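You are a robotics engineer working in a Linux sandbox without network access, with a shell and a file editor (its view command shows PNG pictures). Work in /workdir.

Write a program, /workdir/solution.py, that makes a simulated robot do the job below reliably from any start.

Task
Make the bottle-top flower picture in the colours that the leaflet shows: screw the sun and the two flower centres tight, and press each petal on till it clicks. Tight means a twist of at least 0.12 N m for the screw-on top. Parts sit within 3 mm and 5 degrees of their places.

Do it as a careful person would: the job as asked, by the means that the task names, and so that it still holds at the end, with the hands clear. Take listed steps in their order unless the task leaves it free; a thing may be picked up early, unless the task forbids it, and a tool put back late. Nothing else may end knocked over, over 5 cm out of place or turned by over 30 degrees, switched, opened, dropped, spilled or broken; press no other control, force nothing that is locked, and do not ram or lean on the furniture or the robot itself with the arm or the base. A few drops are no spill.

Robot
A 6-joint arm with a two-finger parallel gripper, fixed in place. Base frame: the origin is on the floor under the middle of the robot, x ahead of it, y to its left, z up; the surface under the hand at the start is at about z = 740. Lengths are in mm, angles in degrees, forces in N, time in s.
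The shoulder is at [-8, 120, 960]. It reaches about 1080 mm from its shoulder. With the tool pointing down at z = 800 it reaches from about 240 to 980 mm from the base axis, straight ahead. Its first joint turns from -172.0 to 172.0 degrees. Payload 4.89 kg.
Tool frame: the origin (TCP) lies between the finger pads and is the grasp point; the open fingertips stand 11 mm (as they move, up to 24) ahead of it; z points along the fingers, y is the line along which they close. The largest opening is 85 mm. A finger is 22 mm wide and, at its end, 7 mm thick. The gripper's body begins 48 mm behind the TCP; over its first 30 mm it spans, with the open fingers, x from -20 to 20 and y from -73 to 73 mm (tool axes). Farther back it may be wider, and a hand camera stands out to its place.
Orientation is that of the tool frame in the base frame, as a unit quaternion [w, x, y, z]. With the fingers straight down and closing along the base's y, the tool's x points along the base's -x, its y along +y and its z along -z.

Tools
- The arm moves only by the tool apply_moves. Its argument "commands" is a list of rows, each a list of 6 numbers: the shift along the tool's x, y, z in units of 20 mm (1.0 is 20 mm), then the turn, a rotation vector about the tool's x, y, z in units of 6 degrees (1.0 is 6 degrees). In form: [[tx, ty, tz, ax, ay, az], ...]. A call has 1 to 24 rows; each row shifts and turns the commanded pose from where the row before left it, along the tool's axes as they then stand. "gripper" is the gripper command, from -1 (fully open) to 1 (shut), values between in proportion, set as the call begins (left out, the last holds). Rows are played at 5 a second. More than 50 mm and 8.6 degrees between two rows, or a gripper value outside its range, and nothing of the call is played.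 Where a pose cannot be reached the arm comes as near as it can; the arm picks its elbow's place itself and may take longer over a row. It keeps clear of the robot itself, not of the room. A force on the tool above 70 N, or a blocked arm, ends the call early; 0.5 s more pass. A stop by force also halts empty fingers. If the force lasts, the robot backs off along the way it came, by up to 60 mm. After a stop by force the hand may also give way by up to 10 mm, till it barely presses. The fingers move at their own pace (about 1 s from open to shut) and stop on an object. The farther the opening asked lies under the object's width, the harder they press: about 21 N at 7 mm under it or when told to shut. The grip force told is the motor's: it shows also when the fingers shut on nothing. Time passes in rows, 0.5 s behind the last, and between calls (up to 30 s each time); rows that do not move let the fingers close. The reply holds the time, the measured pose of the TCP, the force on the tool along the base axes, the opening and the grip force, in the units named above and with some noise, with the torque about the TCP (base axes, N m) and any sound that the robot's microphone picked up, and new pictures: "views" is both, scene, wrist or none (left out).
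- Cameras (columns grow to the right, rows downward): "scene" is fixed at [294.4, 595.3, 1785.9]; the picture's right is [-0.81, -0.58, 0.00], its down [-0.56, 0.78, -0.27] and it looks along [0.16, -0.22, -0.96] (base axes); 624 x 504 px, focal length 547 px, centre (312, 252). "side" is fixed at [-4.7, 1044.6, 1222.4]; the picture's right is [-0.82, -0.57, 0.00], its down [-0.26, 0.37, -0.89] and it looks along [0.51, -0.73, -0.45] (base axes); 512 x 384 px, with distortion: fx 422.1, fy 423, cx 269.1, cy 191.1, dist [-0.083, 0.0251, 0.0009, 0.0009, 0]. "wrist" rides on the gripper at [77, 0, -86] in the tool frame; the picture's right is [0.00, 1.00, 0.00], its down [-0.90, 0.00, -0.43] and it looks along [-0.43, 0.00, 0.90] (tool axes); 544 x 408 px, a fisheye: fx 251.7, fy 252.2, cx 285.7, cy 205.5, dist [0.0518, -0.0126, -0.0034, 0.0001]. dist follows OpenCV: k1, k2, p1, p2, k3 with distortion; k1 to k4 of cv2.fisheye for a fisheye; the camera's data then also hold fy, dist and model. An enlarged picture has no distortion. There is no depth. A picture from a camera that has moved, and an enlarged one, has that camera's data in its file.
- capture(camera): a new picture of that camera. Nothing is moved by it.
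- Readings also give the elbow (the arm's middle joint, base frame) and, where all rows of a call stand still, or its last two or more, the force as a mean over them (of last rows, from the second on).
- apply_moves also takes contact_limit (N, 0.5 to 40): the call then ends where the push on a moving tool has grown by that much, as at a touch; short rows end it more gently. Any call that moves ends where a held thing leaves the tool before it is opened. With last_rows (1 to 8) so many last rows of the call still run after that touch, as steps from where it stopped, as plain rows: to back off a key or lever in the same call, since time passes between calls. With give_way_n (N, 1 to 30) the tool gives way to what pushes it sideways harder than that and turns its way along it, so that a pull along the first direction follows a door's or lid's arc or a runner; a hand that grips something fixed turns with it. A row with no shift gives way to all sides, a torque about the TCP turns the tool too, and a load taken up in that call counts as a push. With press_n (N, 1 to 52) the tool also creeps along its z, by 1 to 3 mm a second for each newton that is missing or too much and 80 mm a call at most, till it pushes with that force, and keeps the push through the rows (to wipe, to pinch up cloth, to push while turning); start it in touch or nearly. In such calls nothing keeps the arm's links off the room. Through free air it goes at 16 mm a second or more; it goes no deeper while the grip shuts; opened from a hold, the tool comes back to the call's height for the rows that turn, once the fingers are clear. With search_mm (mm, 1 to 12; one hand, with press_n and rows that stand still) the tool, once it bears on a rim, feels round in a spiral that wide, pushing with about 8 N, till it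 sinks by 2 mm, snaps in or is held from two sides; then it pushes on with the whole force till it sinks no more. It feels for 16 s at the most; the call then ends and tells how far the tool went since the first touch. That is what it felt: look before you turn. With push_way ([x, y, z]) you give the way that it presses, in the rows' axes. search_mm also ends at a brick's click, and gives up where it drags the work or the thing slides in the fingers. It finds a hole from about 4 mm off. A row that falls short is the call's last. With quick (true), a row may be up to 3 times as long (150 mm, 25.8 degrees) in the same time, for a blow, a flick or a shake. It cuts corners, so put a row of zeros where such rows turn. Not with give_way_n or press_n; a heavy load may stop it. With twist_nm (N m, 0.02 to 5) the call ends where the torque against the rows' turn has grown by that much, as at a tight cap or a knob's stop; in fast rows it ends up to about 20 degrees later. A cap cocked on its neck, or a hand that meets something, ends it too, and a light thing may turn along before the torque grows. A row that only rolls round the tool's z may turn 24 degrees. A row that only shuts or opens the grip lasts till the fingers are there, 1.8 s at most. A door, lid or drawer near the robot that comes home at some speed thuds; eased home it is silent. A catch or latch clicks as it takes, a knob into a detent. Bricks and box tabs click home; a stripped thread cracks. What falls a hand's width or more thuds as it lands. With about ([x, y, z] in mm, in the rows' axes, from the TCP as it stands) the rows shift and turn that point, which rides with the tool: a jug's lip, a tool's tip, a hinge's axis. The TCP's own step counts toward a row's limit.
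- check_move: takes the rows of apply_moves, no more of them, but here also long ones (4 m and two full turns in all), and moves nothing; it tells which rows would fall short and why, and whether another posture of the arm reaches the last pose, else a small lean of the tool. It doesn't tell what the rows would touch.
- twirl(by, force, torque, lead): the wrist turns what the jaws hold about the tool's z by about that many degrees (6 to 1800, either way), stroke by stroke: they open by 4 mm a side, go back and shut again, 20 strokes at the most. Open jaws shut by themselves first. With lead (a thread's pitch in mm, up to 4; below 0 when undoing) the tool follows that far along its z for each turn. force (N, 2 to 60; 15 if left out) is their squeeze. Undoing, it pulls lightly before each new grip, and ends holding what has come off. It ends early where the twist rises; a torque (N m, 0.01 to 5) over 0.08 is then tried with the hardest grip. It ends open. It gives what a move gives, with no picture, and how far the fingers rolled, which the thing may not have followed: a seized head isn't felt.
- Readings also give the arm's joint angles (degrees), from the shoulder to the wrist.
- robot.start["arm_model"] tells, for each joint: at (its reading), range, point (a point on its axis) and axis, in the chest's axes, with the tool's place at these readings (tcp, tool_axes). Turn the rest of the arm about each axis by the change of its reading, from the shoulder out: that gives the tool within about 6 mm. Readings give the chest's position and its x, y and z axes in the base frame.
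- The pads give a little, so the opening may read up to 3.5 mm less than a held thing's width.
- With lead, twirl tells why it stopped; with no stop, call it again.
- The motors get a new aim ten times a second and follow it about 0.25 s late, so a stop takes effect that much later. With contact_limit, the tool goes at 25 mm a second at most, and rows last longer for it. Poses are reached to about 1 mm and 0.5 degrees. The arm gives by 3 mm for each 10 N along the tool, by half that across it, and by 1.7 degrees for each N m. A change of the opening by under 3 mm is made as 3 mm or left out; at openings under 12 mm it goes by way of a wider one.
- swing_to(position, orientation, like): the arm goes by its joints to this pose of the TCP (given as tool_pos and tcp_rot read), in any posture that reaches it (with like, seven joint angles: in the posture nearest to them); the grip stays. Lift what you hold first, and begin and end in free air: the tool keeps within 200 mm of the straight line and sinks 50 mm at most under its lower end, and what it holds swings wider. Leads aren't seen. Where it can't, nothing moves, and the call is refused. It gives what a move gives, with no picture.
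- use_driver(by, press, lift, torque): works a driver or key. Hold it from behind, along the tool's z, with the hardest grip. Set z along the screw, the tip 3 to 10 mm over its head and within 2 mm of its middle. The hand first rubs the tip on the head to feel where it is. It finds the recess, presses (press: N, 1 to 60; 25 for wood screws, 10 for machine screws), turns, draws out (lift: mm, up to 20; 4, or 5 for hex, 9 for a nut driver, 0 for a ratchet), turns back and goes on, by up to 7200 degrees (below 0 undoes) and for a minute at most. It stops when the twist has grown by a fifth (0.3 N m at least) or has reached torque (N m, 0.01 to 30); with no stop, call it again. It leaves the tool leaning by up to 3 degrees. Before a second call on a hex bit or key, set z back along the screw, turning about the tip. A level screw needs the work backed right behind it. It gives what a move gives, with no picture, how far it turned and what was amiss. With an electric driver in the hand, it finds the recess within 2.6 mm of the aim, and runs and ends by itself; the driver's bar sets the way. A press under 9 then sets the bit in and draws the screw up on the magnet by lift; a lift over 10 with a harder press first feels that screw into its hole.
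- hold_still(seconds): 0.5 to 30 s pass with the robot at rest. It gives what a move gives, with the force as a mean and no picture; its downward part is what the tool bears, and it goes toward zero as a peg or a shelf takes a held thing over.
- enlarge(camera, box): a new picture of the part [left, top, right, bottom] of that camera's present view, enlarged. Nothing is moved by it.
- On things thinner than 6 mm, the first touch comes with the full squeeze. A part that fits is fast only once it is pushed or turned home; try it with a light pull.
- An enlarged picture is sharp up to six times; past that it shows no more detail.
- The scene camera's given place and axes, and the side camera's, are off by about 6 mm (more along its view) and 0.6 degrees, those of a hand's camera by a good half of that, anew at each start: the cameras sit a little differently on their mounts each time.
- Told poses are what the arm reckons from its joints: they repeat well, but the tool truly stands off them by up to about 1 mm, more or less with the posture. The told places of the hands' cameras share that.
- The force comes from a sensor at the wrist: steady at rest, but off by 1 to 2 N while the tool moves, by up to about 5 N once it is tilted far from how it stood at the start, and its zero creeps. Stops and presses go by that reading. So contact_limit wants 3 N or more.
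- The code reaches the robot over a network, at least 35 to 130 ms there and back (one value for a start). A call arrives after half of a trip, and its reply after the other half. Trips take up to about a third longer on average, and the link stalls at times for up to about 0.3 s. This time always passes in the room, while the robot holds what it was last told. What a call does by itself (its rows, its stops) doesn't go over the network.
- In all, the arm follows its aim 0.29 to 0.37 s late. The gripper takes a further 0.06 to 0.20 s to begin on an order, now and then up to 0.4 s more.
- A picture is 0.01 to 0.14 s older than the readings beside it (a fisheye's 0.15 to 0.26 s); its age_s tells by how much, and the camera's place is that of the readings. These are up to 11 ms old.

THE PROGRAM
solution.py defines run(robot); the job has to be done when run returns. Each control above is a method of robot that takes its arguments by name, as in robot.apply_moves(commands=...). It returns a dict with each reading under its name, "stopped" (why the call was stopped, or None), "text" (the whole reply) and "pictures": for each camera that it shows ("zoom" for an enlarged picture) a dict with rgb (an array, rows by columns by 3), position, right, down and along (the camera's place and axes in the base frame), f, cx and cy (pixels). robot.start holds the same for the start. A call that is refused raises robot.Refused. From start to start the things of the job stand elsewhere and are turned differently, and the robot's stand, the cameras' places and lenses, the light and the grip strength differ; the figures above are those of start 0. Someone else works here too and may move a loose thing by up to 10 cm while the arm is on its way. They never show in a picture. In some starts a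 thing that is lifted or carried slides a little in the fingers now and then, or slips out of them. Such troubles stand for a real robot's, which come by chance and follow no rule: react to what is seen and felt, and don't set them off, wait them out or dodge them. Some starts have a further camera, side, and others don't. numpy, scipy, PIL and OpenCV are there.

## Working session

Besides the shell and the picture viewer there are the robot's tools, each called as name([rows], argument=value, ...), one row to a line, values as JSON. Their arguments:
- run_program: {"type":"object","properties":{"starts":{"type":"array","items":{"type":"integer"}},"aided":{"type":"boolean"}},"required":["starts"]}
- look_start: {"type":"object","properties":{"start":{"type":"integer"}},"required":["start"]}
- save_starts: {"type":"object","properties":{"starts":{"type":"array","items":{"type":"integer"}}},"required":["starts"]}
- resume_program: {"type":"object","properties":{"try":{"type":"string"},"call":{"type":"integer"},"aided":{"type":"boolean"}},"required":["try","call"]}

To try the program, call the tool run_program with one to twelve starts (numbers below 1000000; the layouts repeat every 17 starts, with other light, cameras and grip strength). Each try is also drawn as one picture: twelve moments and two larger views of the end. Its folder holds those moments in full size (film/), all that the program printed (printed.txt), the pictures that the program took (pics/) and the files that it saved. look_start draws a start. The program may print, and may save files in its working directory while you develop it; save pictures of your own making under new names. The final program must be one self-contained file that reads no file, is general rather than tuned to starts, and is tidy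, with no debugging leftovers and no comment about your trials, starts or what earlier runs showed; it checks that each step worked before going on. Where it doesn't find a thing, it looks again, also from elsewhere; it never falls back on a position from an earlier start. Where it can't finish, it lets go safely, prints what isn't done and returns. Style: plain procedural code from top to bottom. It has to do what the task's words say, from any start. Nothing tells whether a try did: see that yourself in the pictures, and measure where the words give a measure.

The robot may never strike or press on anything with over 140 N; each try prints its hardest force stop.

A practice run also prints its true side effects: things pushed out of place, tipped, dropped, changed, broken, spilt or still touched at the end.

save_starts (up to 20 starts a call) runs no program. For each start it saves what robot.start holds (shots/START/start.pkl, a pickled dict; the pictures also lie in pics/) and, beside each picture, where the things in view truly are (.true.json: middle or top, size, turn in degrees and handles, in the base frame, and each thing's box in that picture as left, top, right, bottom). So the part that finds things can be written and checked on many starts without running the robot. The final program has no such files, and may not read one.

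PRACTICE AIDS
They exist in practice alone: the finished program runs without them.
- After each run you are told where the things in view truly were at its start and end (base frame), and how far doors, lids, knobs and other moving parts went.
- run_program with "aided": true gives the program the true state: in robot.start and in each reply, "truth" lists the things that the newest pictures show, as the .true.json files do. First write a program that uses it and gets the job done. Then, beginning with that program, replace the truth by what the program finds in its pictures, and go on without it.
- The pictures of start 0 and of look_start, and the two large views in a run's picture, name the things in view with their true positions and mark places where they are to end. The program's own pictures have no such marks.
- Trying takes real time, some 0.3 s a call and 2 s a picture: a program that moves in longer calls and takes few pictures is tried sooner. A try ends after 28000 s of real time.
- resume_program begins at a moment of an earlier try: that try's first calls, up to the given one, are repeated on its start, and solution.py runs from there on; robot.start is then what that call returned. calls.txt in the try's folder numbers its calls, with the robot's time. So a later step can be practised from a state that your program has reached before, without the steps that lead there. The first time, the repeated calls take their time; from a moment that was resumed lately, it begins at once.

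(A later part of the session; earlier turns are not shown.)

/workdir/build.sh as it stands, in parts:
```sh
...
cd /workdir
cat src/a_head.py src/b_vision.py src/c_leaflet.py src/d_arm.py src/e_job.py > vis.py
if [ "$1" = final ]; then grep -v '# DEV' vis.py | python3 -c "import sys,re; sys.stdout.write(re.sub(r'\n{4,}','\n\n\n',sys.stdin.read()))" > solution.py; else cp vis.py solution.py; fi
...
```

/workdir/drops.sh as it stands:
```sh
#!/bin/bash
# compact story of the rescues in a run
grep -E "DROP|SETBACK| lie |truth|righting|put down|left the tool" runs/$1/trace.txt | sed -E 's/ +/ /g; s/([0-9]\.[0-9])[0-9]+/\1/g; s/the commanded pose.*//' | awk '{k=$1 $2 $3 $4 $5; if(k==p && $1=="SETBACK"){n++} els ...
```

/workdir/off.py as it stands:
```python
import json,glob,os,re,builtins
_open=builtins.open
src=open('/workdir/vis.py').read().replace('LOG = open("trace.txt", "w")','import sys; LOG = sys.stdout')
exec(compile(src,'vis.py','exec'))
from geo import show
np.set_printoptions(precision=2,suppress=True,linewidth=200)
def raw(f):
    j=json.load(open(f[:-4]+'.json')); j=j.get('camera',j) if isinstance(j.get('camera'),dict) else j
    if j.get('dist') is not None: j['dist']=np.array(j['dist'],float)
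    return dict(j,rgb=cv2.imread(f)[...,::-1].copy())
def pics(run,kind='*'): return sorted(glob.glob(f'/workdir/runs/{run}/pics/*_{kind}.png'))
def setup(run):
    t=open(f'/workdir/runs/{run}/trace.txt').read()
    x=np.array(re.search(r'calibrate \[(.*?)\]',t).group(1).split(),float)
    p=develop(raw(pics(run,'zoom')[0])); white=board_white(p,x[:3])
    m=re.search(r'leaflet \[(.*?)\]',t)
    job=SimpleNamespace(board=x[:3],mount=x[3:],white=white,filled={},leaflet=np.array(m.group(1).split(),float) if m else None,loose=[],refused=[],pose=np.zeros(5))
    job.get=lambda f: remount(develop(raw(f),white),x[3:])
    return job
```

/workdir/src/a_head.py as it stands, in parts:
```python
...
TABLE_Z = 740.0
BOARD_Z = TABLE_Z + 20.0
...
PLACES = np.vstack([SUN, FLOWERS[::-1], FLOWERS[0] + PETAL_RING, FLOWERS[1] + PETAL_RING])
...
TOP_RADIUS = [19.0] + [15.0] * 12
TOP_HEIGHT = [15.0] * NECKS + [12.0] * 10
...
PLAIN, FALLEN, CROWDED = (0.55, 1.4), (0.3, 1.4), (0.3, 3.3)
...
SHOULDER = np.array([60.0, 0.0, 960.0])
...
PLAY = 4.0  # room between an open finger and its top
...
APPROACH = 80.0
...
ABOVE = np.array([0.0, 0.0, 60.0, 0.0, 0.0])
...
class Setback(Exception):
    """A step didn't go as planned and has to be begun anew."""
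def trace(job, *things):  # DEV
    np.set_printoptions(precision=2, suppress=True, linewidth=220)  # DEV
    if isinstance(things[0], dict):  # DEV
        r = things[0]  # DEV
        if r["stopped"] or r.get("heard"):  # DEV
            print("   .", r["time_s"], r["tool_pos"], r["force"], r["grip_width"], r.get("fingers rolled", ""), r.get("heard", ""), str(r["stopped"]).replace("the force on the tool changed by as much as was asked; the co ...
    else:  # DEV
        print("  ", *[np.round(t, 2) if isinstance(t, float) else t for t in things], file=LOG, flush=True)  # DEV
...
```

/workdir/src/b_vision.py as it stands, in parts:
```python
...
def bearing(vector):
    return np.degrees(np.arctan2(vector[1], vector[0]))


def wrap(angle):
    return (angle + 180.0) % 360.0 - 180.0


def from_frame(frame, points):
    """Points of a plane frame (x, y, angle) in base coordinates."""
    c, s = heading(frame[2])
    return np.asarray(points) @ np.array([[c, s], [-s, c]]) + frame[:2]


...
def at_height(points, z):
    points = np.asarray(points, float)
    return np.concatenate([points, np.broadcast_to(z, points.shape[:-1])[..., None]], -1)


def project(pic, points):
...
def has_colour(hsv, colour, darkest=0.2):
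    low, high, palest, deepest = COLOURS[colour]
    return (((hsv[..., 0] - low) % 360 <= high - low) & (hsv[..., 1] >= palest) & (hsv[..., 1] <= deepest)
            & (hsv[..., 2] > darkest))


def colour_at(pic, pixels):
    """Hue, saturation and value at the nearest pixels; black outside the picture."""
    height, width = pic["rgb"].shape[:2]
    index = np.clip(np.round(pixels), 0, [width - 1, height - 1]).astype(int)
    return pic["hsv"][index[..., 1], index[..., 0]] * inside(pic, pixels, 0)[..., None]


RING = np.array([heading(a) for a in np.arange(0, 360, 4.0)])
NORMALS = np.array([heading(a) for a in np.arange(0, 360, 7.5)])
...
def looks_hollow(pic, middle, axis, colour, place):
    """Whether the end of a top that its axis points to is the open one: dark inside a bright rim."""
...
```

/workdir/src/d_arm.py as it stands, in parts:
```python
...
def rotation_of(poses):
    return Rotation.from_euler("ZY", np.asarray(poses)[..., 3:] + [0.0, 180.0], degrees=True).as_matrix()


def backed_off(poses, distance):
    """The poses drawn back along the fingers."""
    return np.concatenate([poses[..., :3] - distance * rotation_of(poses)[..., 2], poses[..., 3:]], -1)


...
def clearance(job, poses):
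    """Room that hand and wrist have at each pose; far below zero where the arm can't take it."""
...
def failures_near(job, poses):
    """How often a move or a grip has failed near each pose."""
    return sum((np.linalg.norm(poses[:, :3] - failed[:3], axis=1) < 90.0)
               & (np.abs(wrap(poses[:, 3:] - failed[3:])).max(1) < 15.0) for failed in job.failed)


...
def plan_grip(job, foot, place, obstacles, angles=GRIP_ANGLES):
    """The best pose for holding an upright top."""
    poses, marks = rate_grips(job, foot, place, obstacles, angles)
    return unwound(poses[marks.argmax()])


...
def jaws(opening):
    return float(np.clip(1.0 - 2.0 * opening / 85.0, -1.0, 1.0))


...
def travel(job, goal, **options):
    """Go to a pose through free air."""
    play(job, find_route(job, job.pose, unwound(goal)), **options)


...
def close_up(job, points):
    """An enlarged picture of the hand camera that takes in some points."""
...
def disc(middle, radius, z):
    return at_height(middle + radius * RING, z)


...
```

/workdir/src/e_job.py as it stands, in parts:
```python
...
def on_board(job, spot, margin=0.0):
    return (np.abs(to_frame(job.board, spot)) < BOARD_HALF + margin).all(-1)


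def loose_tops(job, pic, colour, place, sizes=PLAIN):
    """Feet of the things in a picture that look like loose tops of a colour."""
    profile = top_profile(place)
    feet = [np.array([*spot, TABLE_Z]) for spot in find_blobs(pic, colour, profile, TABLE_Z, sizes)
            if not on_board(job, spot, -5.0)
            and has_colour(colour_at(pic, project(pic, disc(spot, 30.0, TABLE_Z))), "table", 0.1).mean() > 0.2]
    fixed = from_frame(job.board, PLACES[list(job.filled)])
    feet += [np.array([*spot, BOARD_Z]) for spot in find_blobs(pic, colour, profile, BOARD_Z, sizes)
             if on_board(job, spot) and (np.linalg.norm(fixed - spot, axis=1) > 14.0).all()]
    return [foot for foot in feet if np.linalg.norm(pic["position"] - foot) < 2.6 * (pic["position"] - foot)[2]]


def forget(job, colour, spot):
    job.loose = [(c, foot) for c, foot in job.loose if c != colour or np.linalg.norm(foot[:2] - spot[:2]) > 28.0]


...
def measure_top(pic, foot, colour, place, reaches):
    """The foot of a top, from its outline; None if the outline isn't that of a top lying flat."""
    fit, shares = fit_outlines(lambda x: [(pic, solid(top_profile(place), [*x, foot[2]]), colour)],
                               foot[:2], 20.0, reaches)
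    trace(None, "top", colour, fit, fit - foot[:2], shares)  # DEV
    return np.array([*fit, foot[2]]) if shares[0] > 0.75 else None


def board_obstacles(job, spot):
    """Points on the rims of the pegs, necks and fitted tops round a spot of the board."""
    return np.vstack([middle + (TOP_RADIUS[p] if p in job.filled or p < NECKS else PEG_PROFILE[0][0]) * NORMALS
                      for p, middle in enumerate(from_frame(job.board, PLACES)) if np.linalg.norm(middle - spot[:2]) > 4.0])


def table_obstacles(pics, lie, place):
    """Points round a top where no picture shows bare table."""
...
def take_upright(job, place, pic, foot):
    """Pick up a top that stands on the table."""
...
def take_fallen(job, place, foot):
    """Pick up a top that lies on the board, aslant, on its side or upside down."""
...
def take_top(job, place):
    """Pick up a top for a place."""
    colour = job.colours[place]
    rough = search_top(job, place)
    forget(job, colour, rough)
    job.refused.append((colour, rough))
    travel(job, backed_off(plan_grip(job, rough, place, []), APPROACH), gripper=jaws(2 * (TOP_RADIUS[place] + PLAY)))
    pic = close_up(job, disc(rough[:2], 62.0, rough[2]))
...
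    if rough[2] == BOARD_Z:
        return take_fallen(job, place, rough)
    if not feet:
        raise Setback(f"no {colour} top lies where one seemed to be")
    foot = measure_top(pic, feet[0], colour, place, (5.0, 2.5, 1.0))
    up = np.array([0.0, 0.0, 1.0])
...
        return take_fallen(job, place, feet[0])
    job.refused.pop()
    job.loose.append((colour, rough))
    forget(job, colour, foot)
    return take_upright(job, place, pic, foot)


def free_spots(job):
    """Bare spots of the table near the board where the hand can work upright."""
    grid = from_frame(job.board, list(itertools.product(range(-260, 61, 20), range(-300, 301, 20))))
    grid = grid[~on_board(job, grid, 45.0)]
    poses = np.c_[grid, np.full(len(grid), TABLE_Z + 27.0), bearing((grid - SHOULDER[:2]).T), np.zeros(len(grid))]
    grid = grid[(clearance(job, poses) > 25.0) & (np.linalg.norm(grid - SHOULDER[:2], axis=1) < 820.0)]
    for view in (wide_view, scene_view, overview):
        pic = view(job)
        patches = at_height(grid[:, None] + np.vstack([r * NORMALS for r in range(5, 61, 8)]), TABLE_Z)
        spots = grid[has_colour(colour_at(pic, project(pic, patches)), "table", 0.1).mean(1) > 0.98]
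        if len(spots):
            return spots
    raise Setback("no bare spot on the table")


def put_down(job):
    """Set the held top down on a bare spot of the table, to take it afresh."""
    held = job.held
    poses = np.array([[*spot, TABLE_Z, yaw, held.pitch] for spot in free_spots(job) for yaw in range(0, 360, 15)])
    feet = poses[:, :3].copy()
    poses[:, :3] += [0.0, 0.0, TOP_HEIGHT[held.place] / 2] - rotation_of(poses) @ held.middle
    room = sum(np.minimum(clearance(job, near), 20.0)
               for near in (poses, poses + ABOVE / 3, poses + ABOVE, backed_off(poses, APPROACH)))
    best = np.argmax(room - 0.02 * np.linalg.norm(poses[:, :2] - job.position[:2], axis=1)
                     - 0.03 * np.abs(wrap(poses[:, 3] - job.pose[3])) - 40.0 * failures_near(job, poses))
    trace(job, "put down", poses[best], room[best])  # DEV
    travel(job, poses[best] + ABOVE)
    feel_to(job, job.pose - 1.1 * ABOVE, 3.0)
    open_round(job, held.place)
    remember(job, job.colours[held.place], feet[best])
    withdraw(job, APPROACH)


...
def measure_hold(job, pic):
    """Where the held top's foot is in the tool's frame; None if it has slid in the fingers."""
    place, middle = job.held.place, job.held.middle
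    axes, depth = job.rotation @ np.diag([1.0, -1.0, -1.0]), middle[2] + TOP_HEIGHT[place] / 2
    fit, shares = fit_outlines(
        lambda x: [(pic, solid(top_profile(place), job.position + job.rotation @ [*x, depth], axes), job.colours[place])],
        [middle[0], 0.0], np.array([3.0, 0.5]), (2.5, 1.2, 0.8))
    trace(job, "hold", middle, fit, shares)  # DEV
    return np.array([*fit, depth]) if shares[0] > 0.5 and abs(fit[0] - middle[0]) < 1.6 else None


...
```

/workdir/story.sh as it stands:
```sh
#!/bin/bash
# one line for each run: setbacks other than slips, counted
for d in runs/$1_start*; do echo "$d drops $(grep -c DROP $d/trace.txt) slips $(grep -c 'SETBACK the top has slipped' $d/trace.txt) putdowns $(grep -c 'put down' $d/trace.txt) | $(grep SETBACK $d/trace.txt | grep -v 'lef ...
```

run_program(starts=[6,2,4,12,14,7], aided=true)

```text
start 6: the program ran to its end; ended at 1046 s after 529 calls; force stops 0; side effects: none; picture: runs/025_start6/film.png
truly, at the start (base frame, mm): screw-on top middle [644.0, 594.0, 747.0], turned -170.0 degrees; screw-on top middle [716.0, -12.0, 747.0], turned 7.0 degrees; screw-on top middle [414.0, 157.0, 747.0], turned 2.0 degrees; press-on top middle [793.0, 513.0, 746.0], turned -39.0 degrees; press-on top middle [740.0, -64.0, 746.0], turned -113.0 degrees; press-on top middle [500.0, 586.0, 746.0], turned 147.0 degrees; press-on top middle [532.0, 506.0, 746.0], turned -49.0 degrees; press-on top middle [563.0, -21.0, 746.0], turned 46.0 degrees; press-on top middle [428.0, 421.0, 746.0], turned 2.0 degrees; press-on top middle [646.0, -43.0, 746.0], turned -162.0 degrees; press-on top middle [452.0, -106.0, 746.0], turned -45.0 degrees; press-on top middle [322.0, 520.0, 746.0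], turned 50.0 degrees; press-on top middle [375.0, 273.0, 746.0], turned -96.0 degrees; picture board middle [598.0, 250.0, 757.0], turned -90.0 degrees; flower picture leaflet middle [850.0, 248.0, 873.0], turned -91.0 degrees
truly, at the end (base frame, mm): screw-on top middle [618.0, 345.0, 770.0], turned -3.0 degrees; screw-on top middle [586.0, 210.0, 770.0], turned -136.0 degrees; screw-on top middle [666.0, 122.0, 770.0], turned -174.0 degrees; press-on top middle [584.0, 370.0, 766.0], turned -85.0 degrees; press-on top middle [631.0, 305.0, 766.0], turned -131.0 degrees; press-on top middle [584.0, 321.0, 766.0], turned 126.0 degrees; press-on top middle [660.0, 345.0, 766.0], turned 82.0 degrees; press-on top middle [631.0, 385.0, 766.0], turned 99.0 degrees; press-on top middle [628.0, 210.0, 767.0], turned 5.0 degrees; press-on top middle [599.0, 170.0, 766.0], turned -178.0 degrees; press-on top middle [552.0, 235.0, 766.0], turned -8.0 degrees; press-on top middle [552.0, 186.0, 766.0], turned 8.0 degrees; press-on top middle [599.0, 250.0, 766.0], turned -131.0 degrees; picture board middle [598.0, 250.0, 757.0], turned -90.0 degrees; flower picture leaflet middle [850.0, 248.0, 873.0], turned -91.0 degrees
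The leaflet shows: orange, white, yellow, purple, pink, purple, purple, pink, red, blue, red, red, blue
Done: all tops are fitted.

start 2: the program ran to its end; ended at 1124 s after 604 calls; force stops 0; side effects: none; picture: runs/025_start2/film.png
truly, at the start (base frame, mm): screw-on top middle [708.0, 638.0, 747.0], turned 1.0 degrees; screw-on top middle [493.0, 313.0, 747.0], turned 139.0 degrees; screw-on top middle [512.0, -12.0, 747.0], turned 96.0 degrees; press-on top middle [471.0, 601.0, 746.0], turned -103.0 degrees; press-on top middle [776.0, -45.0, 746.0], turned 178.0 degrees; press-on top middle [780.0, 667.0, 746.0], turned -144.0 degrees; press-on top middle [524.0, 399.0, 746.0], turned -149.0 degrees; press-on top middle [737.0, 51.0, 746.0], turned -131.0 degrees; press-on top middle [808.0, 599.0, 746.0], turned -161.0 degrees; press-on top middle [900.0, 40.0, 746.0], turned 5.0 degrees; press-on top middle [596.0, 37.0, 746.0], turned -50.0 degrees; press-on top middle [632.0, 614.0, 746.0], turned -65.0 degrees; press-on top middle [539.0, 453.0, 746.0], turned -103.0 degrees; picture board middle [698.0, 350.0, 757.0], turned -90.0 degrees
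truly, at the end (base frame, mm): screw-on top middle [722.0, 441.0, 770.0], turned 179.0 degrees; screw-on top middle [683.0, 308.0, 770.0], turned 126.0 degrees; screw-on top middle [758.0, 216.0, 770.0], turned -74.0 degrees; press-on top middle [686.0, 418.0, 766.0], turned -112.0 degrees; press-on top middle [733.0, 400.0, 766.0], turned 154.0 degrees; press-on top middle [689.0, 467.0, 766.0], turned 168.0 degrees; press-on top middle [764.0, 439.0, 766.0], turned -150.0 degrees; press-on top middle [737.0, 480.0, 766.0], turned -95.0 degrees; press-on top middle [650.0, 334.0, 766.0], turned 165.0 degrees; press-on top middle [694.0, 267.0, 766.0], turned 151.0 degrees; press-on top middle [648.0, 285.0, 766.0], turned -18.0 degrees; press-on top middle [725.0, 306.0, 766.0], turned -85.0 degrees; press-on top middle [698.0, 347.0, 766.0], turned -107.0 degrees; picture board middle [697.0, 347.0, 757.0], turned -93.0 degrees; flower picture leaflet middle [979.0, 345.0, 873.0], turned -91.0 degrees
The leaflet shows: orange, white, yellow, purple, pink, purple, purple, pink, red, blue, red, red, blue
Done: all tops are fitted.

start 4: the program ran to its end; ended at 1584 s after 792 calls; force stops 0; side effects: none; picture: runs/025_start4/film.png
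truly, at the start (base frame, mm): screw-on top middle [488.0, 637.0, 747.0], turned -21.0 degrees; screw-on top middle [875.0, 52.0, 747.0], turned 96.0 degrees; screw-on top middle [683.0, 97.0, 747.0], turned 9.0 degrees; press-on top middle [428.0, 437.0, 746.0], turned 112.0 degrees; press-on top middle [585.0, 21.0, 746.0], turned 91.0 degrees; press-on top middle [728.0, 608.0, 746.0], turned -176.0 degrees; press-on top middle [496.0, 570.0, 746.0], turned 49.0 degrees; press-on top middle [605.0, 81.0, 746.0], turned -20.0 degrees; press-on top middle [570.0, 578.0, 746.0], turned 166.0 degrees; press-on top middle [698.0, -68.0, 746.0], turned 13.0 degrees; press-on top middle [721.0, 14.0, 746.0], turned 121.0 degrees; press-on top middle [600.0, 641.0, 746.0], turned 32.0 degrees; press-on top middle [888.0, 609.0, 746.0], turned -22.0 degrees
truly, at the end (base frame, mm): screw-on top middle [669.0, 445.0, 770.0], turned 139.0 degrees; screw-on top middle [636.0, 310.0, 770.0], turned -55.0 degrees; screw-on top middle [716.0, 222.0, 770.0], turned 67.0 degrees; press-on top middle [711.0, 445.0, 766.0], turned 91.0 degrees; press-on top middle [682.0, 405.0, 766.0], turned 113.0 degrees; press-on top middle [635.0, 421.0, 766.0], turned -178.0 degrees; press-on top middle [635.0, 470.0, 766.0], turned 104.0 degrees; press-on top middle [682.0, 485.0, 766.0], turned -149.0 degrees; press-on top middle [678.0, 310.0, 766.0], turned 142.0 degrees; press-on top middle [649.0, 270.0, 766.0], turned 92.0 degrees; press-on top middle [602.0, 286.0, 766.0], turned 166.0 degrees; press-on top middle [602.0, 335.0, 766.0], turned -5.0 degrees; press-on top middle [649.0, 350.0, 766.0], turned 137.0 degrees; picture board middle [649.0, 350.0, 757.0], turned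 -90.0 degrees; flower picture leaflet middle [912.0, 346.0, 873.0], turned -86.0 degrees
The leaflet shows: orange, white, yellow, purple, pink, purple, purple, pink, red, blue, red, red, blue
Done: all tops are fitted.

start 12: the program ran to its end; ended at 1353 s after 733 calls; force stops 0; side effects: none; picture: runs/025_start12/film.png
truly, at the start (base frame, mm): screw-on top middle [444.0, 393.0, 747.0], turned 23.0 degrees; screw-on top middle [728.0, 105.0, 747.0], turned -84.0 degrees; screw-on top middle [664.0, 120.0, 747.0], turned 161.0 degrees; press-on top middle [758.0, 625.0, 746.0], turned -150.0 degrees; press-on top middle [437.0, 293.0, 746.0], turned -65.0 degrees; press-on top middle [645.0, 650.0, 746.0], turned -100.0 degrees; press-on top middle [600.0, 598.0, 746.0], turned 11.0 degrees; press-on top middle [803.0, 68.0, 746.0], turned 177.0 degrees; press-on top middle [444.0, 582.0, 746.0], turned 67.0 degrees; press-on top middle [346.0, 226.0, 746.0], turned -104.0 degrees; press-on top middle [565.0, -16.0, 746.0], turned -97.0 degrees; press-on top middle [725.0, 694.0, 746.0], turned -72.0 degrees; press-on top middle [603.0, 740.0, 746.0], turned 124.0 degrees; picture board middle [598.0, 350.0, 757.0], turned -90.0 degrees
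truly, at the end (base frame, mm): screw-on top middle [618.0, 445.0, 770.0], turned 144.0 degrees; screw-on top middle [584.0, 310.0, 770.0], turned 74.0 degrees; screw-on top middle [663.0, 221.0, 770.0], turned -14.0 degrees; press-on top middle [583.0, 421.0, 766.0], turned -140.0 degrees; press-on top middle [631.0, 485.0, 766.0], turned -49.0 degrees; press-on top middle [584.0, 470.0, 766.0], turned 8.0 degrees; press-on top middle [660.0, 444.0, 766.0], turned -4.0 degrees; press-on top middle [630.0, 405.0, 766.0], turned 10.0 degrees; press-on top middle [626.0, 310.0, 766.0], turned 65.0 degrees; press-on top middle [598.0, 350.0, 766.0], turned -76.0 degrees; press-on top middle [550.0, 286.0, 767.0], turned 126.0 degrees; press-on top middle [550.0, 335.0, 766.0], turned -102.0 degrees; press-on top middle [597.0, 270.0, 766.0], turned 155.0 degrees; picture board middle [597.0, 350.0, 757.0], turned -91.0 degrees; flower picture leaflet middle [847.0, 350.0, 873.0], turned -91.0 degrees
The leaflet shows: orange, white, yellow, purple, pink, purple, purple, pink, red, blue, red, red, blue
Done: all tops are fitted.

start 14: the program ran to its end; ended at 976 s after 541 calls; force stops 0; side effects: none; picture: runs/025_start14/film.png
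truly, at the start (base frame, mm): screw-on top middle [787.0, 582.0, 747.0], turned -141.0 degrees; screw-on top middle [581.0, -21.0, 747.0], turned 43.0 degrees; screw-on top middle [625.0, 107.0, 747.0], turned 9.0 degrees; press-on top middle [657.0, 619.0, 746.0], turned -67.0 degrees; press-on top middle [474.0, 219.0, 746.0], turned 162.0 degrees; press-on top middle [733.0, 657.0, 746.0], turned 125.0 degrees; press-on top middle [730.0, 586.0, 746.0], turned 131.0 degrees; press-on top middle [696.0, 25.0, 746.0], turned 10.0 degrees; press-on top middle [577.0, 621.0, 746.0], turned -57.0 degrees; press-on top middle [504.0, 111.0, 746.0], turned -154.0 degrees; press-on top middle [372.0, 129.0, 746.0], turned -153.0 degrees; press-on top middle [630.0, 678.0, 746.0], turned 2.0 degrees; press-on top middle [429.0, 438.0, 746.0], turned 162.0 degrees; picture board middle [648.0, 350.0, 757.0], turned -90.0 degrees
truly, at the end (base frame, mm): screw-on top middle [669.0, 444.0, 770.0], turned 131.0 degrees; screw-on top middle [635.0, 310.0, 770.0], turned -92.0 degrees; screw-on top middle [714.0, 221.0, 769.0], turned -167.0 degrees; press-on top middle [635.0, 469.0, 766.0], turned -132.0 degrees; press-on top middle [682.0, 484.0, 766.0], turned 174.0 degrees; press-on top middle [635.0, 420.0, 767.0], turned 112.0 degrees; press-on top middle [711.0, 444.0, 766.0], turned 122.0 degrees; press-on top middle [681.0, 404.0, 766.0], turned -17.0 degrees; press-on top middle [677.0, 309.0, 766.0], turned -82.0 degrees; press-on top middle [647.0, 270.0, 766.0], turned 176.0 degrees; press-on top middle [601.0, 285.0, 766.0], turned -158.0 degrees; press-on top middle [601.0, 335.0, 766.0], turned 11.0 degrees; press-on top middle [649.0, 349.0, 766.0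], turned 162.0 degrees; picture board middle [648.0, 350.0, 757.0], turned -91.0 degrees; flower picture leaflet middle [931.0, 376.0, 873.0], turned -90.0 degrees
The leaflet shows: orange, white, yellow, purple, pink, purple, purple, pink, red, blue, red, red, blue
Done: all tops are fitted.

start 7: the program ran to its end; ended at 1080 s after 587 calls; force stops 0; side effects: none; picture: runs/025_start7/film.png
truly, at the start (base frame, mm): screw-on top middle [755.0, 508.0, 747.0], turned 109.0 degrees; screw-on top middle [306.0, 179.0, 747.0], turned 30.0 degrees; screw-on top middle [754.0, -78.0, 747.0], turned -122.0 degrees; press-on top middle [560.0, 616.0, 746.0], turned -170.0 degrees; press-on top middle [568.0, 66.0, 746.0], turned -133.0 degrees; press-on top middle [612.0, 700.0, 746.0], turned -7.0 degrees; press-on top middle [678.0, 535.0, 746.0], turned -95.0 degrees; press-on top middle [623.0, -10.0, 746.0], turned 172.0 degrees; press-on top middle [790.0, 656.0, 746.0], turned -83.0 degrees; press-on top middle [639.0, 80.0, 746.0], turned -155.0 degrees; press-on top middle [515.0, -105.0, 746.0], turned -159.0 degrees; press-on top middle [480.0, 527.0, 746.0], turned -17.0 degrees; press-on top middle [625.0, 539.0, 746.0], turned 155.0 degrees; picture board middle [598.0, 300.0, 757.0], turned -90.0 degrees
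truly, at the end (base frame, mm): screw-on top middle [619.0, 395.0, 770.0], turned -52.0 degrees; screw-on top middle [585.0, 260.0, 769.0], turned -152.0 degrees; screw-on top middle [664.0, 171.0, 770.0], turned 70.0 degrees; press-on top middle [585.0, 420.0, 766.0], turned 154.0 degrees; press-on top middle [632.0, 435.0, 766.0], turned -104.0 degrees; press-on top middle [585.0, 371.0, 766.0], turned -8.0 degrees; press-on top middle [661.0, 395.0, 766.0], turned -105.0 degrees; press-on top middle [631.0, 355.0, 766.0], turned 136.0 degrees; press-on top middle [552.0, 285.0, 766.0], turned -73.0 degrees; press-on top middle [598.0, 220.0, 766.0], turned -154.0 degrees; press-on top middle [551.0, 236.0, 766.0], turned -145.0 degrees; press-on top middle [627.0, 260.0, 766.0], turned -33.0 degrees; press-on top middle [599.0, 300.0, 766.0], turned 156.0 degrees; picture board middle [598.0, 300.0, 757.0], turned -91.0 degrees; flower picture leaflet middle [850.0, 246.0, 873.0], turned -98.0 degrees
The leaflet shows: orange, white, yellow, purple, pink, purple, purple, pink, red, blue, red, red, blue
Done: all tops are fitted.
```

```bash
cd /workdir && ./story.sh 025 && ./drops.sh 025_start4 105 | head -70; cat runs/025_start*/trace.txt | awk '$1=="dip"{printf "%.2f\n",$2}' | sort -n | uniq -c | awk '{printf "%s:%s ",$2,$1}'
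```

```text
runs/025_start12 drops 11 slips 2 putdowns 14 | 
runs/025_start14 drops 8 slips 0 putdowns 7 | 
runs/025_start2 drops 8 slips 1 putdowns 11 |  1 no loose white top lies where one seemed to be; 2 the top has slid in the fingers;
runs/025_start4 drops 10 slips 0 putdowns 14 |  2 the fallen top is stuck; 1 the fingers missed the blue top; 1 the orange top has been moved;
runs/025_start6 drops 7 slips 0 putdowns 7 | 
runs/025_start7 drops 8 slips 0 putdowns 9 |  1 the top is out of reach; 1 the white top has been moved;
 SETBACK the orange top has been moved [682.5 97.6 795. -3. 0. ]
 DROP [714.7 222.5 818.5]
 lie orange [715.5 222.7 773.0 -1.2 -0.9] [1. 0.9 0.9 ] [-3.2 1.6 13.0] [np.float64(0.9), np.float64(0.9)
 truth [716.0, 222.0, 774.0] 0
 righting [715.5 222.7 773.0] [-0.0 0.0 1. ] [715.5 222.7 792.5 -54. 0. ] 1.5
 put down [706.7 109.3 767.1 150. 1.5] 80.0
 DROP [765.6 203.8 841.8]
 DROP [710.3 446. 823. ]
 lie purple [709.5 445.6 767.7 0.5 -1.7] [1. 0.9 0.9] [0.2 0.2 7.7] [np.float64(0.9), np.float64(0.9), np
 truth [710.0, 445.0, 767.0] 0
 righting [709.5 445.6 767.7] [-0.0 -0.0 1. ] [709.5 445.6 787. 18. 0. ] 1.8
 put down [466.9 429.5 766.2 15. 1.8] 80.0
 DROP [641.2 223.2 842.6]
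 lie pink [624.7 112.2 745.9 -0.5 0.1] [1. 1. 0.9] [-2.3 -0.4 5.9] [np.float64(0.6), np.float64(0.6), np.
 truth [625.0, 112.0, 746.0] 180
 righting [624.7 112.2 745.9] [-0. -0.0 -1. ] [619.3 112.2 768.4 0. -24. ] 60.0
 put down [587.9 104.8 753.4 345. 60. ] 54.7
 lie pink [569.3 111.8 755.3 -23.2 -87.1] [1. 1. 1.] [-5.5 -0.1 15.3 ] [np.float64(1.0), np.float64(0.9),
 truth [570.0, 111.0, 755.0] 90
 righting [569.3 111.8 755.3 ] [-0.9 0.2 -0. ] [569.3 111.8 772.3 -15. 0. ] 60.0
 put down [560.8 105.2 754.0 345. 60. ] 56.1
 DROP [633.7 470.1 835.6]
 lie purple [651.2 459.1 775.4 -71.5 -56.3] [0.8 0.8 0.6] [-3.8 -2.3 15.4] [np.float64(0.5), np.float64(0
 truth [652.0, 459.0, 775.0] 90
 righting [651.2 459.1 775.4] [-0.6 0.7 -0.0] [651.2 459.1 792.4 -51. 0. ] 60.0
 SETBACK the fallen top is stuck [651.0 459.2 850.2 -50.9 -0.0]
 lie purple [647.9 456.0 774.9 -71.2 -54.7] [0.8 0.7 0.6] [-3.3 -3.1 14.9] [np.float64(0.5), np.float64(0
 truth [649.0, 455.0, 775.0] 88
 righting [647.9 456.0 774.9] [-0.6 0.7 0. ] [642.1 463.4 792.9 -51. -15. ] 60.0
 SETBACK the fallen top is stuck [633.6 473.4 850.5 -51.1 -15.1]
 lie purple [645.3 452.7 774.4 66.7 58.5] [0.7 0.7 0.7] [-2.5 -3.3 14.4] [np.float64(0.6), np.float64(0.7
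 truth [646.0, 453.0, 775.0] 90
 righting [645.3 452.7 774.4] [ 0.6 -0.7 0.0] [641.3 457.2 791.4 132. 0. ] 60.0
 put down [454.0 421.6 749.9 135. 60. ] 47.8
 lie purple [461.3 413.4 746.0 -0.0 0.0] [1. 1. 0.9] [-1.6 -1.7 6.0] [np.float64(0.6), np.float64(0.5), n
 truth [462.0, 413.0, 746.0] 180
 righting [461.3 413.4 746.0] [-0. -0. -1.] [456.8 410.5 768.4 33. -24. ] 60.0
 put down [417.1 387.6 753.7 60. 60. ] 55.5
 lie purple [409.5 370.5 755.0 77.5 -45.7] [0.7 1. 1. ] [-4.1 -4.4 15.0] [np.float64(0.5), np.float64(0.7
 truth [410.0, 370.0, 755.0] 90
 righting [409.5 370.5 755.0] [-0.5 -0.8 -0. ] [409.5 370.5 772.0 60. 0. ] 60.0
 put down [413.9 362.0 754.4 60. 60. ] 56.9
 DROP [702.6 475.1 835.2]
 lie purple [705.7 493.6 771.2 -9.2 26.2] [0.9 0.9 0.9] [-1.8 -1.3 11.2] [np.float64(0.7), np.float64(0.7
 truth [707.0, 493.0, 772.0] 27
 righting [705.7 493.6 771.2] [0.4 0.1 0.8] [705.7 493.6 788.2 18. 0. ] -27.0
 put down [518.7 646.7 761.6 15. -27. ] 80.0
 DROP [705.7 422.2 835.6]
 lie pink [690.2 369.8 766.4 0.3 1.3] [1. 1. 1.] [1.9 1.3 6.4] [np.float64(1.0), np.float64(1.0), np.floa
 truth [691.0, 369.0, 766.0] 0
 righting [690.2 369.8 766.4] [ 0.0 -0.0 1. ] [690.2 369.8 787. -45. 0. ] -1.2
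 put down [465.4 328.4 766.4 315. -1.2] 80.0
 put down [453.5 529.8 765.7 180. 51. ] 77.5
 DROP [454.3 529.9 825.8]
 lie blue [524.8 531.7 754.8 80.4 -35.7] [0.9 0.9 1. ] [-4.1 -3. 14.8] [np.float64(0.5), np.float64(0.9),
 truth [525.0, 531.0, 755.0] 88
 righting [524.8 531.7 754.8] [-0.4 -0.9 0.0] [527.2 537.2 771.8 66. 0. ] 60.0
 SETBACK the fingers missed the blue top [527.4 537.8 783.7 66.0 0.1]
 lie blue [525.1 532. 754.9 81.3 -35.3 ] [0.9 1. 0.5] [-3.7 -4.1 14.9] [np.float64(0.7), np.float64(0.7),
 truth [526.0, 531.0, 755.0] 88
 righting [525.1 532. 754.9] [-0.4 -0.9 0.0] [527.5 537.5 771.9 84. 0. ] 60.0
 put down [469.3 486.9 749.3 90. 60. ] 46.6
 DROP [602.7 285.4 834.8]
 lie red [601.8 286.3 767.7 0.4 -1.8] [1. 1. 1.] [-0.6 0.1 7.7] [np.float64(1.0), np.float64(0.9), np.flo
 truth [602.0, 286.0, 767.0] 0
 righting [601.8 286.3 767.7] [-0.0 -0.0 1. ] [601.8 286.3 787. 9. 0. ] 1.8
 put down [607.7 108.7 765.6 15. 1.8] 80.0
 DROP [692.7 12.2 843.5]
 lie blue [ 729.5 -139.3 746.2 -0.3 -0.6] [1. 0.9 1. ] [-2.2 0.3 6.2] [np.float64(0.5), np.float64(0.5), 
 truth [730.0, -140.0, 746.0] 180
-0.02:1 -0.01:3 0.00:4 0.01:11 0.02:19 0.03:19 0.04:22 0.05:35 0.06:14 0.07:8 0.08:10 0.09:6 0.10:9 0.11:2 0.12:2 0.16:1 0.17:1 0.29:1 0.42:1 0.45:3 0.47:1 0.50:2 0.53:1 0.55:1 0.66:2 0.68:2 0.70:1 0.71:1 0.73:1 0.74:2 0.77:1 0.78:2 0.80:2 0.81:1 0.83:1 0.84:1 
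```

```bash
cd /workdir && grep -B5 -A6 "out of reach\|white top has been" runs/025_start7/trace.txt | cut -c1-150; grep -B4 -A3 "has slid\|no loose white" runs/025_start2/trace.txt | cut -c1-150; sed -n '/^== place 11\|== place 11/,$p' runs/025_start4/trace.txt | grep -E "DROP|lie|right|put|SETB" | cut -c1-120 | tail -12
```

```text
   == place 1
   top white [306.99 177.77] [-0.26 -0.33] [1.]
   dip 0.0060026348
   grip [306.99 177.77 771.     9.     0.  ] [45.]
   top white [306.99 177.77] [0. 0.] [0.]
   SETBACK the white top has been moved [306.99 177.77 795.     9.     0.  ]
   SETBACK the top is out of reach [306.99 177.77 834.7    9.     0.  ]
   top white [319.38 243.65] [-0.21 -0.39] [1.]
   dip 0.0070410073
   grip [319.38 243.65 771.    21.     0.  ] [45.]
   top white [319.34 243.83] [-0.04  0.18] [1.]
   DROP [629.1 274.3 834.7]
   SETBACK the held thing left the tool [629.1  274.2  834.7   18.06  -0.34]
   dip 0.04691775
   grip [512.58 -11.96 771.   -18.     0.  ] [45.]
   top orange [512.69 -11.7 ] [0.11 0.26] [1.]
   hold [-0.02 -0.71 24.  ] [-0.15  0.  ] [0.21]
   SETBACK the top has slid in the fingers [731.66 314.34 835.     6.     0.  ]
   put down [719.64 109.17 771.5    0.     0.  ] 80.0
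   DROP [719.2 109.2 818.8]
   SETBACK the held thing left the tool [719.4  109.3  819.     0.11   0.  ]
--
   DROP [534.1 297.9 825.6]
   SETBACK the held thing left the tool [534.1  297.9  825.6  -80.22  39.92]
   lie white [604.19 223.   774.51  -1.51 -52.9 ] [0.19 0.56 0.58] [-13.19  -2.2   14.51] [np.float64(0.32), np.float64(0.28), np.float64(0.35), np.fl
   truth [539.0, 333.0, 747.0] 180
   SETBACK no loose white top lies where one seemed to be [638.74 188.21 865.92 120.   -24.  ]
   top white [541.14 333.83] [-0.29 -0.48] [0.75]
   lie white [539.9  333.19 748.6    1.77   1.14] [0.88 0.98 0.96] [-1.53 -1.11  8.6 ] [np.float64(0.87), np.float64(0.88), np.float64(0.85), np.float
   truth [539.0, 333.0, 747.0] 180
--
   dip 0.08227585
   grip [595.32  32.94 767.    -9.     0.  ] [41.]
   top red [595.27  32.78] [-0.05 -0.15] [1.]
   hold [-0.92  0.64 20.9 ] [-2.96 -0.33] [1.]
   SETBACK the top has slid in the fingers [728.56 314.72 835.     9.     0.  ]
   put down [725.99 103.33 766.9   15.     0.  ] 80.0
   . 905.2 [726.4, 103.4, 763.9] [-0.7, -0.4, 1.1] 29.1   stopped in row 15: touch
   top red [727.2  103.27] [-0.04  0.05] [1.]
   SETBACK the held thing left the tool [602.6  285.4  834.8   12.06  -0.09]
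   lie red [601.88 286.33 767.77   0.4   -1.82] [1. 1. 1.] [-0.61  0.19  7.77] [np.float64(1.0), np.float64(0.99), np.fl
   righting [601.88 286.33 767.77] [-0.03 -0.01  1.  ] [601.88 286.33 787.     9.     0.  ] 1.86
   put down [607.77 108.78 765.62  15.     1.86] 80.0
   DROP [692.7  12.2 843.5]
   SETBACK the held thing left the tool [692.8   12.3  843.5    1.95   0.  ]
   lie blue [ 729.58 -139.34  746.29   -0.37   -0.62] [1.   0.98 1.  ] [-2.23  0.3   6.29] [np.float64(0.58), np.float64
   righting [ 729.58 -139.34  746.29] [ 0.01 -0.01 -1.  ] [ 734.95 -139.62  768.4  -183.    -24.  ] 60.0
   put down [691.48  33.76 753.53 225.    60.  ] 55.07
   lie blue [700.19  52.84 755.52 -63.77  62.53] [1.   0.81 1.  ] [-3.7   0.62 15.52] [np.float64(0.69), np.float64(0.82
   righting [700.19  52.84 755.52] [0.7  0.71 0.01] [ 700.19   52.84  772.52 -135.      0.  ] 60.0
   put down [696.01  58.42 754.69 225.    60.  ] 57.39
```

```bash
cd /workdir && head -22 runs/025_start2/trace.txt | cut -c1-140; python3 - <<'E'
from off import *
F=sorted(pics('025_start2','zoom'),key=lambda f:int(os.path.basename(f).split('_')[0]))
print([os.path.basename(f) for f in F[:14]])
ims=[cv2.resize(raw(f)['rgb'],(330,330)) for f in F[5:11]]
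cv2.imwrite('my/ud.png',np.vstack([np.hstack(ims[:3]),np.hstack(ims[3:])])[...,::-1])
E
```

```text
   calibrate [698.76 348.38   0.22  -1.44  -2.68   0.86   0.58   0.06  -0.01] [10  5  5  5]
   leaflet [881.27 346.07  -0.38]
   == place 0
   top orange [512.58 -11.96] [-0.29  0.13] [1.]
   dip 0.04691775
   grip [512.58 -11.96 771.   -18.     0.  ] [45.]
   top orange [512.69 -11.7 ] [0.11 0.26] [1.]
   hold [-0.02 -0.71 24.  ] [-0.15  0.  ] [0.21]
   SETBACK the top has slid in the fingers [731.66 314.34 835.     6.     0.  ]
   put down [719.64 109.17 771.5    0.     0.  ] 80.0
   DROP [719.2 109.2 818.8]
   SETBACK the held thing left the tool [719.4  109.3  819.     0.11   0.  ]
   top orange [729.29 108.14] [-0.27 -0.02] [1.]
   dip 0.047094375
   grip [729.29 108.14 771.     0.     0.  ] [40.4]
   top orange [729.58 108.2 ] [0.29 0.06] [1.]
   hold [ 0.06  0.53 22.8 ] [ 0.32 -0.3 ] [0.96]
   board [-0.55 -0.85 -0.04] [0.4 0.  0.  0.3 1.  0.8 1.  1.  1.  1. ]
   . 69.6 [767.7, 220.6, 803.9] [0.1, -0.7, 0.4] 37.5   stopped in row 5: touch
   rim 773.6 [ 0.3 -0.6]
   . 76.0 [765.7, 218.8, 797.0] [-3.0, -1.7, 1.4] 37.5   stopped in row 2: it sank and bears again, or is held from two sides; the commanded
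   search [765.7 218.8 797. ]
['006_zoom.png', '009_zoom.png', '011_zoom.png', '014_zoom.png', '019_zoom.png', '021_zoom.png', '025_zoom.png', '031_zoom.png', '048_zoom.png', '051_zoom.png', '058_zoom.png', '074_zoom.png', '078_zoom.png', '088_zoom.png']
```

View /workdir/my/ud.png

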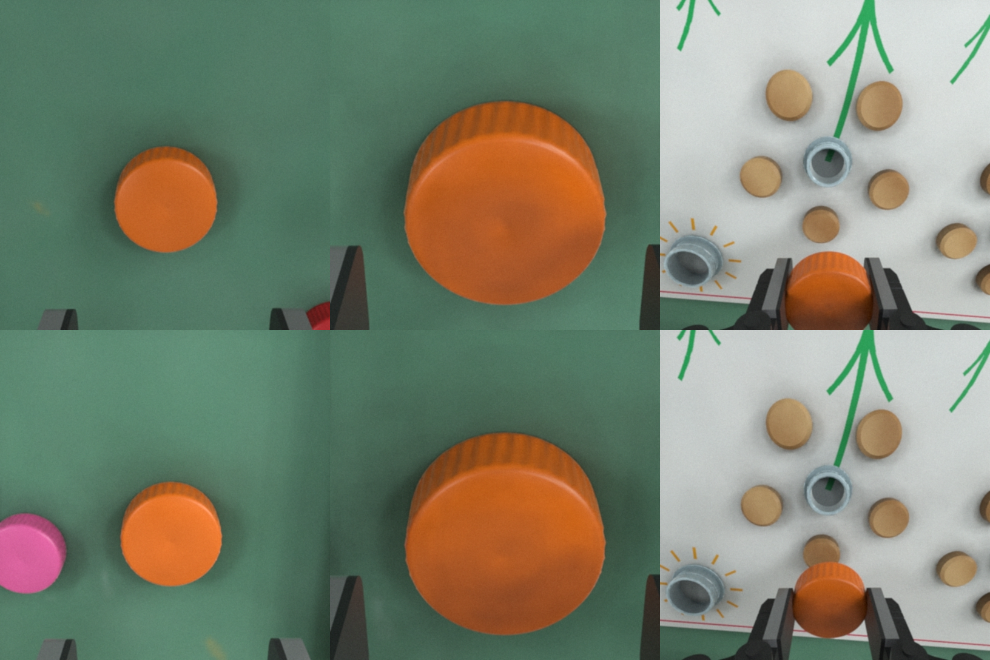

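```bash
cd /workdir && python3 - <<'E'
def sub(f,a,b):
    s=open(f).read(); assert s.count(a)==1,(f,a,s.count(a)); open(f,'w').write(s.replace(a,b))
def between(f,a,b,new):
    s=open(f).read(); i=s.index(a); j=s.index(b,i); open(f,'w').write(s[:i]+new+s[j:])
V='src/b_vision.py'; D='src/d_arm.py'; J='src/e_job.py'; H='src/a_head.py'
sub(V,'> 0.27','> 0.24')
between(J,'def free_spots(','    trace(job, "put down"','''def bare_share(pic, spots):
    """The share of each row of spots at which a picture shows bare table."""
    return has_colour(colour_at(pic, project(pic, at_height(spots, TABLE_Z))), "table", 0.1).mean(-1)


def free_spots(job):
    """Bare spots of the table near the board where the hand can work upright, and the picture that shows them."""
    grid = from_frame(job.board, list(itertools.product(range(-260, 61, 20), range(-300, 301, 20))))
    grid = grid[~on_board(job, grid, 45.0)]
    poses = np.c_[grid, np.full(len(grid), TABLE_Z + 27.0), bearing((grid - SHOULDER[:2]).T), np.zeros(len(grid))]
    grid = grid[(clearance(job, poses) > 25.0) & (np.linalg.norm(grid - SHOULDER[:2], axis=1) < 820.0)]
    for view in (wide_view, scene_view, overview):
        pic = view(job)
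        spots = grid[bare_share(pic, grid[:, None] + np.vstack([r * NORMALS for r in range(5, 61, 8)])) > 0.98]
        if len(spots):
            return spots, pic
    raise Setback("no bare spot on the table")


def put_down(job):
    """Set the held top down on a bare spot of the table, as upright as can be, to take it afresh."""
    held, (spots, pic) = job.held, free_spots(job)
    poses = np.array([[*spot, TABLE_Z, yaw, held.pitch] for spot in spots for yaw in range(0, 360, 15)])
    feet = poses[:, :3].copy()
    poses[:, :3] += [0.0, 0.0, TOP_HEIGHT[held.place] / 2] - rotation_of(poses) @ held.middle
    room = sum(np.minimum(clearance(job, near), 20.0)
               for near in (poses, poses + ABOVE / 3, poses + ABOVE, backed_off(poses, APPROACH)))
    body = np.array(list(itertools.product([0], range(-50, 51, 25), range(-180, -39, 20))))
    under = poses[:, None, :2] + body @ rotation_of(poses)[:, :2].transpose(0, 2, 1)
    best = np.argmax(room + 60.0 * bare_share(pic, under) - 40.0 * failures_near(job, poses)
                     - 0.02 * np.linalg.norm(poses[:, :2] - job.position[:2], axis=1)
                     - 0.03 * np.abs(wrap(poses[:, 3] - job.pose[3])))
''')
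sub(J,'''            if not on_board(job, spot, -5.0)
            and has_colour(colour_at(pic, project(pic, disc(spot, 30.0, TABLE_Z))), "table", 0.1).mean() > 0.2]''','''            if not on_board(job, spot, -5.0) and bare_share(pic, spot + 30.0 * RING) > 0.2]''')
s=open(J).read()
a=s.index('def bare_share('); b=s.index('def free_spots('); fn=s[a:b]; s=s[:a]+s[b:]
s=s.replace('def loose_tops(',fn+'def loose_tops(',1); open(J,'w').write(s)
between(J,'    if rough[2] == BOARD_Z:\n        return take_fallen','def free_spots(','''    if rough[2] == BOARD_Z:
        take_fallen(job, place, rough)
        return
    feet = loose_tops(job, pic, colour, place, CROWDED)
    if not feet:
        raise Setback(f"no {colour} top lies where one seemed to be")
    nearest, up = min(feet, key=lambda foot: np.linalg.norm(foot - rough)), np.array([0.0, 0.0, 1.0])
    foot = measure_top(pic, nearest, colour, place, (5.0, 2.5, 1.0))
    if foot is None or foot[2] == BOARD_Z or looks_hollow(pic, foot + up * TOP_HEIGHT[place] / 2, up, colour, place):
        take_fallen(job, place, nearest)
        return
    job.refused.pop()
    job.loose.append((colour, rough))
    forget(job, colour, foot)
    take_upright(job, place, pic, foot)


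''')
sub(J,'''    feet = sorted(loose_tops(job, pic, colour, place, CROWDED), key=lambda foot: np.linalg.norm(foot - rough))
''','')
E
./build.sh final; awk 'length>120{print FILENAME":"NR": "length": "$0}' solution.py; wc -l solution.py; sed -n '/^def take_fallen/,/^def free_spots/p' solution.py
```

```text
solution.py:899: 124:                       for p, middle in enumerate(from_frame(job.board, PLACES)) if np.linalg.norm(middle - spot[:2]) > 4.0])
solution.py:969: 121:     return middle, axis, board_obstacles(job, middle) if on_board(job, middle[:2]) else table_obstacles(pics, lie, place)
solution.py:1085: 122:         lambda x: [(pic, solid(top_profile(place), job.position + job.rotation @ [*x, depth], axes), job.colours[place])],
1260 solution.py
def take_fallen(job, place, foot):
    """Pick up a top that lies on the board, aslant, on its side or upside down."""
    middle, axis, obstacles = measure_lie(job, place, foot)
    job.refused.pop()
    floor = BOARD_Z if on_board(job, middle[:2]) else TABLE_Z
    remember(job, job.colours[place], np.array([*middle[:2], floor]))
    grip, pitch = plan_righting(job, middle, axis, place, obstacles, floor)
    travel(job, backed_off(grip, APPROACH), gripper=jaws(2 * (TOP_RADIUS[place] + PLAY)))
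    grip[:3] += job.pose[:3] - job.position
    if feel_to(job, grip, 3.0):
        withdraw(job, 0.5)
    shut_on(job, place, middle, pitch)
    if not lift_off(job, place):
        job.failed.append(grip)
        raise Setback("the fallen top is stuck")
    forget(job, job.colours[place], middle)
    withdraw(job, 60.0)


def take_top(job, place):
    """Pick up a top for a place."""
    colour = job.colours[place]
    rough = search_top(job, place)
    forget(job, colour, rough)
    job.refused.append((colour, rough))
    travel(job, backed_off(plan_grip(job, rough, place, []), APPROACH), gripper=jaws(2 * (TOP_RADIUS[place] + PLAY)))
    pic = close_up(job, disc(rough[:2], 62.0, rough[2]))
    if rough[2] == BOARD_Z:
        take_fallen(job, place, rough)
        return
    feet = loose_tops(job, pic, colour, place, CROWDED)
    if not feet:
        raise Setback(f"no {colour} top lies where one seemed to be")
    nearest, up = min(feet, key=lambda foot: np.linalg.norm(foot - rough)), np.array([0.0, 0.0, 1.0])
    foot = measure_top(pic, nearest, colour, place, (5.0, 2.5, 1.0))
    if foot is None or foot[2] == BOARD_Z or looks_hollow(pic, foot + up * TOP_HEIGHT[place] / 2, up, colour, place):
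        take_fallen(job, place, nearest)
        return
    job.refused.pop()
    job.loose.append((colour, rough))
    forget(job, colour, foot)
    take_upright(job, place, pic, foot)


def free_spots(job):
```

```bash
cd /workdir && python3 - <<'E'
def sub(f,a,b):
    s=open(f).read(); assert s.count(a)==1,(f,a,s.count(a)); open(f,'w').write(s.replace(a,b))
V='src/b_vision.py'; D='src/d_arm.py'; J='src/e_job.py'; H='src/a_head.py'
sub(J,'''    travel(job, backed_off(plan_grip(job, rough, place, []), APPROACH), gripper=jaws(2 * (TOP_RADIUS[place] + PLAY)))
    pic = close_up(job, disc(rough[:2], 62.0, rough[2]))
    if rough[2] == BOARD_Z:
        take_fallen(job, place, rough)
        return
''','''    if rough[2] == BOARD_Z:
        take_fallen(job, place, rough)
        return
    travel(job, backed_off(plan_grip(job, rough, place, []), APPROACH), gripper=jaws(2 * (TOP_RADIUS[place] + PLAY)))
    pic = close_up(job, disc(rough[:2], 62.0, TABLE_Z))
''')
sub(J,'''                      for p, middle in enumerate(from_frame(job.board, PLACES)) if np.linalg.norm(middle - spot[:2]) > 4.0])''','''                      for p, middle in enumerate(from_frame(job.board, PLACES))
                      if np.linalg.norm(middle - spot[:2]) > 4.0])''')
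sub(J,'''    return middle, axis, board_obstacles(job, middle) if on_board(job, middle[:2]) else table_obstacles(pics, lie, place)''','''    obstacles = board_obstacles(job, middle) if on_board(job, middle[:2]) else table_obstacles(pics, lie, place)
    return middle, axis, obstacles''')
sub(J,'''    place, middle = job.held.place, job.held.middle
''','''    place, middle, colour = job.held.place, job.held.middle, job.colours[job.held.place]
''')
sub(J,'''[*x, depth], axes), job.colours[place])],''','''[*x, depth], axes), colour)],''')
E
./build.sh; awk 'length>120 && !/DEV/{print FILENAME":"NR": "length}' solution.py; cp -r src src_v4; grep -n "^DROPS\|^FAULTS" solution.py | cut -c1-80
```

```text
84:FAULTS = []  # DEV
91:DROPS = SimpleNamespace(chance=0.0, rng=None, done=set())  # DEV
```

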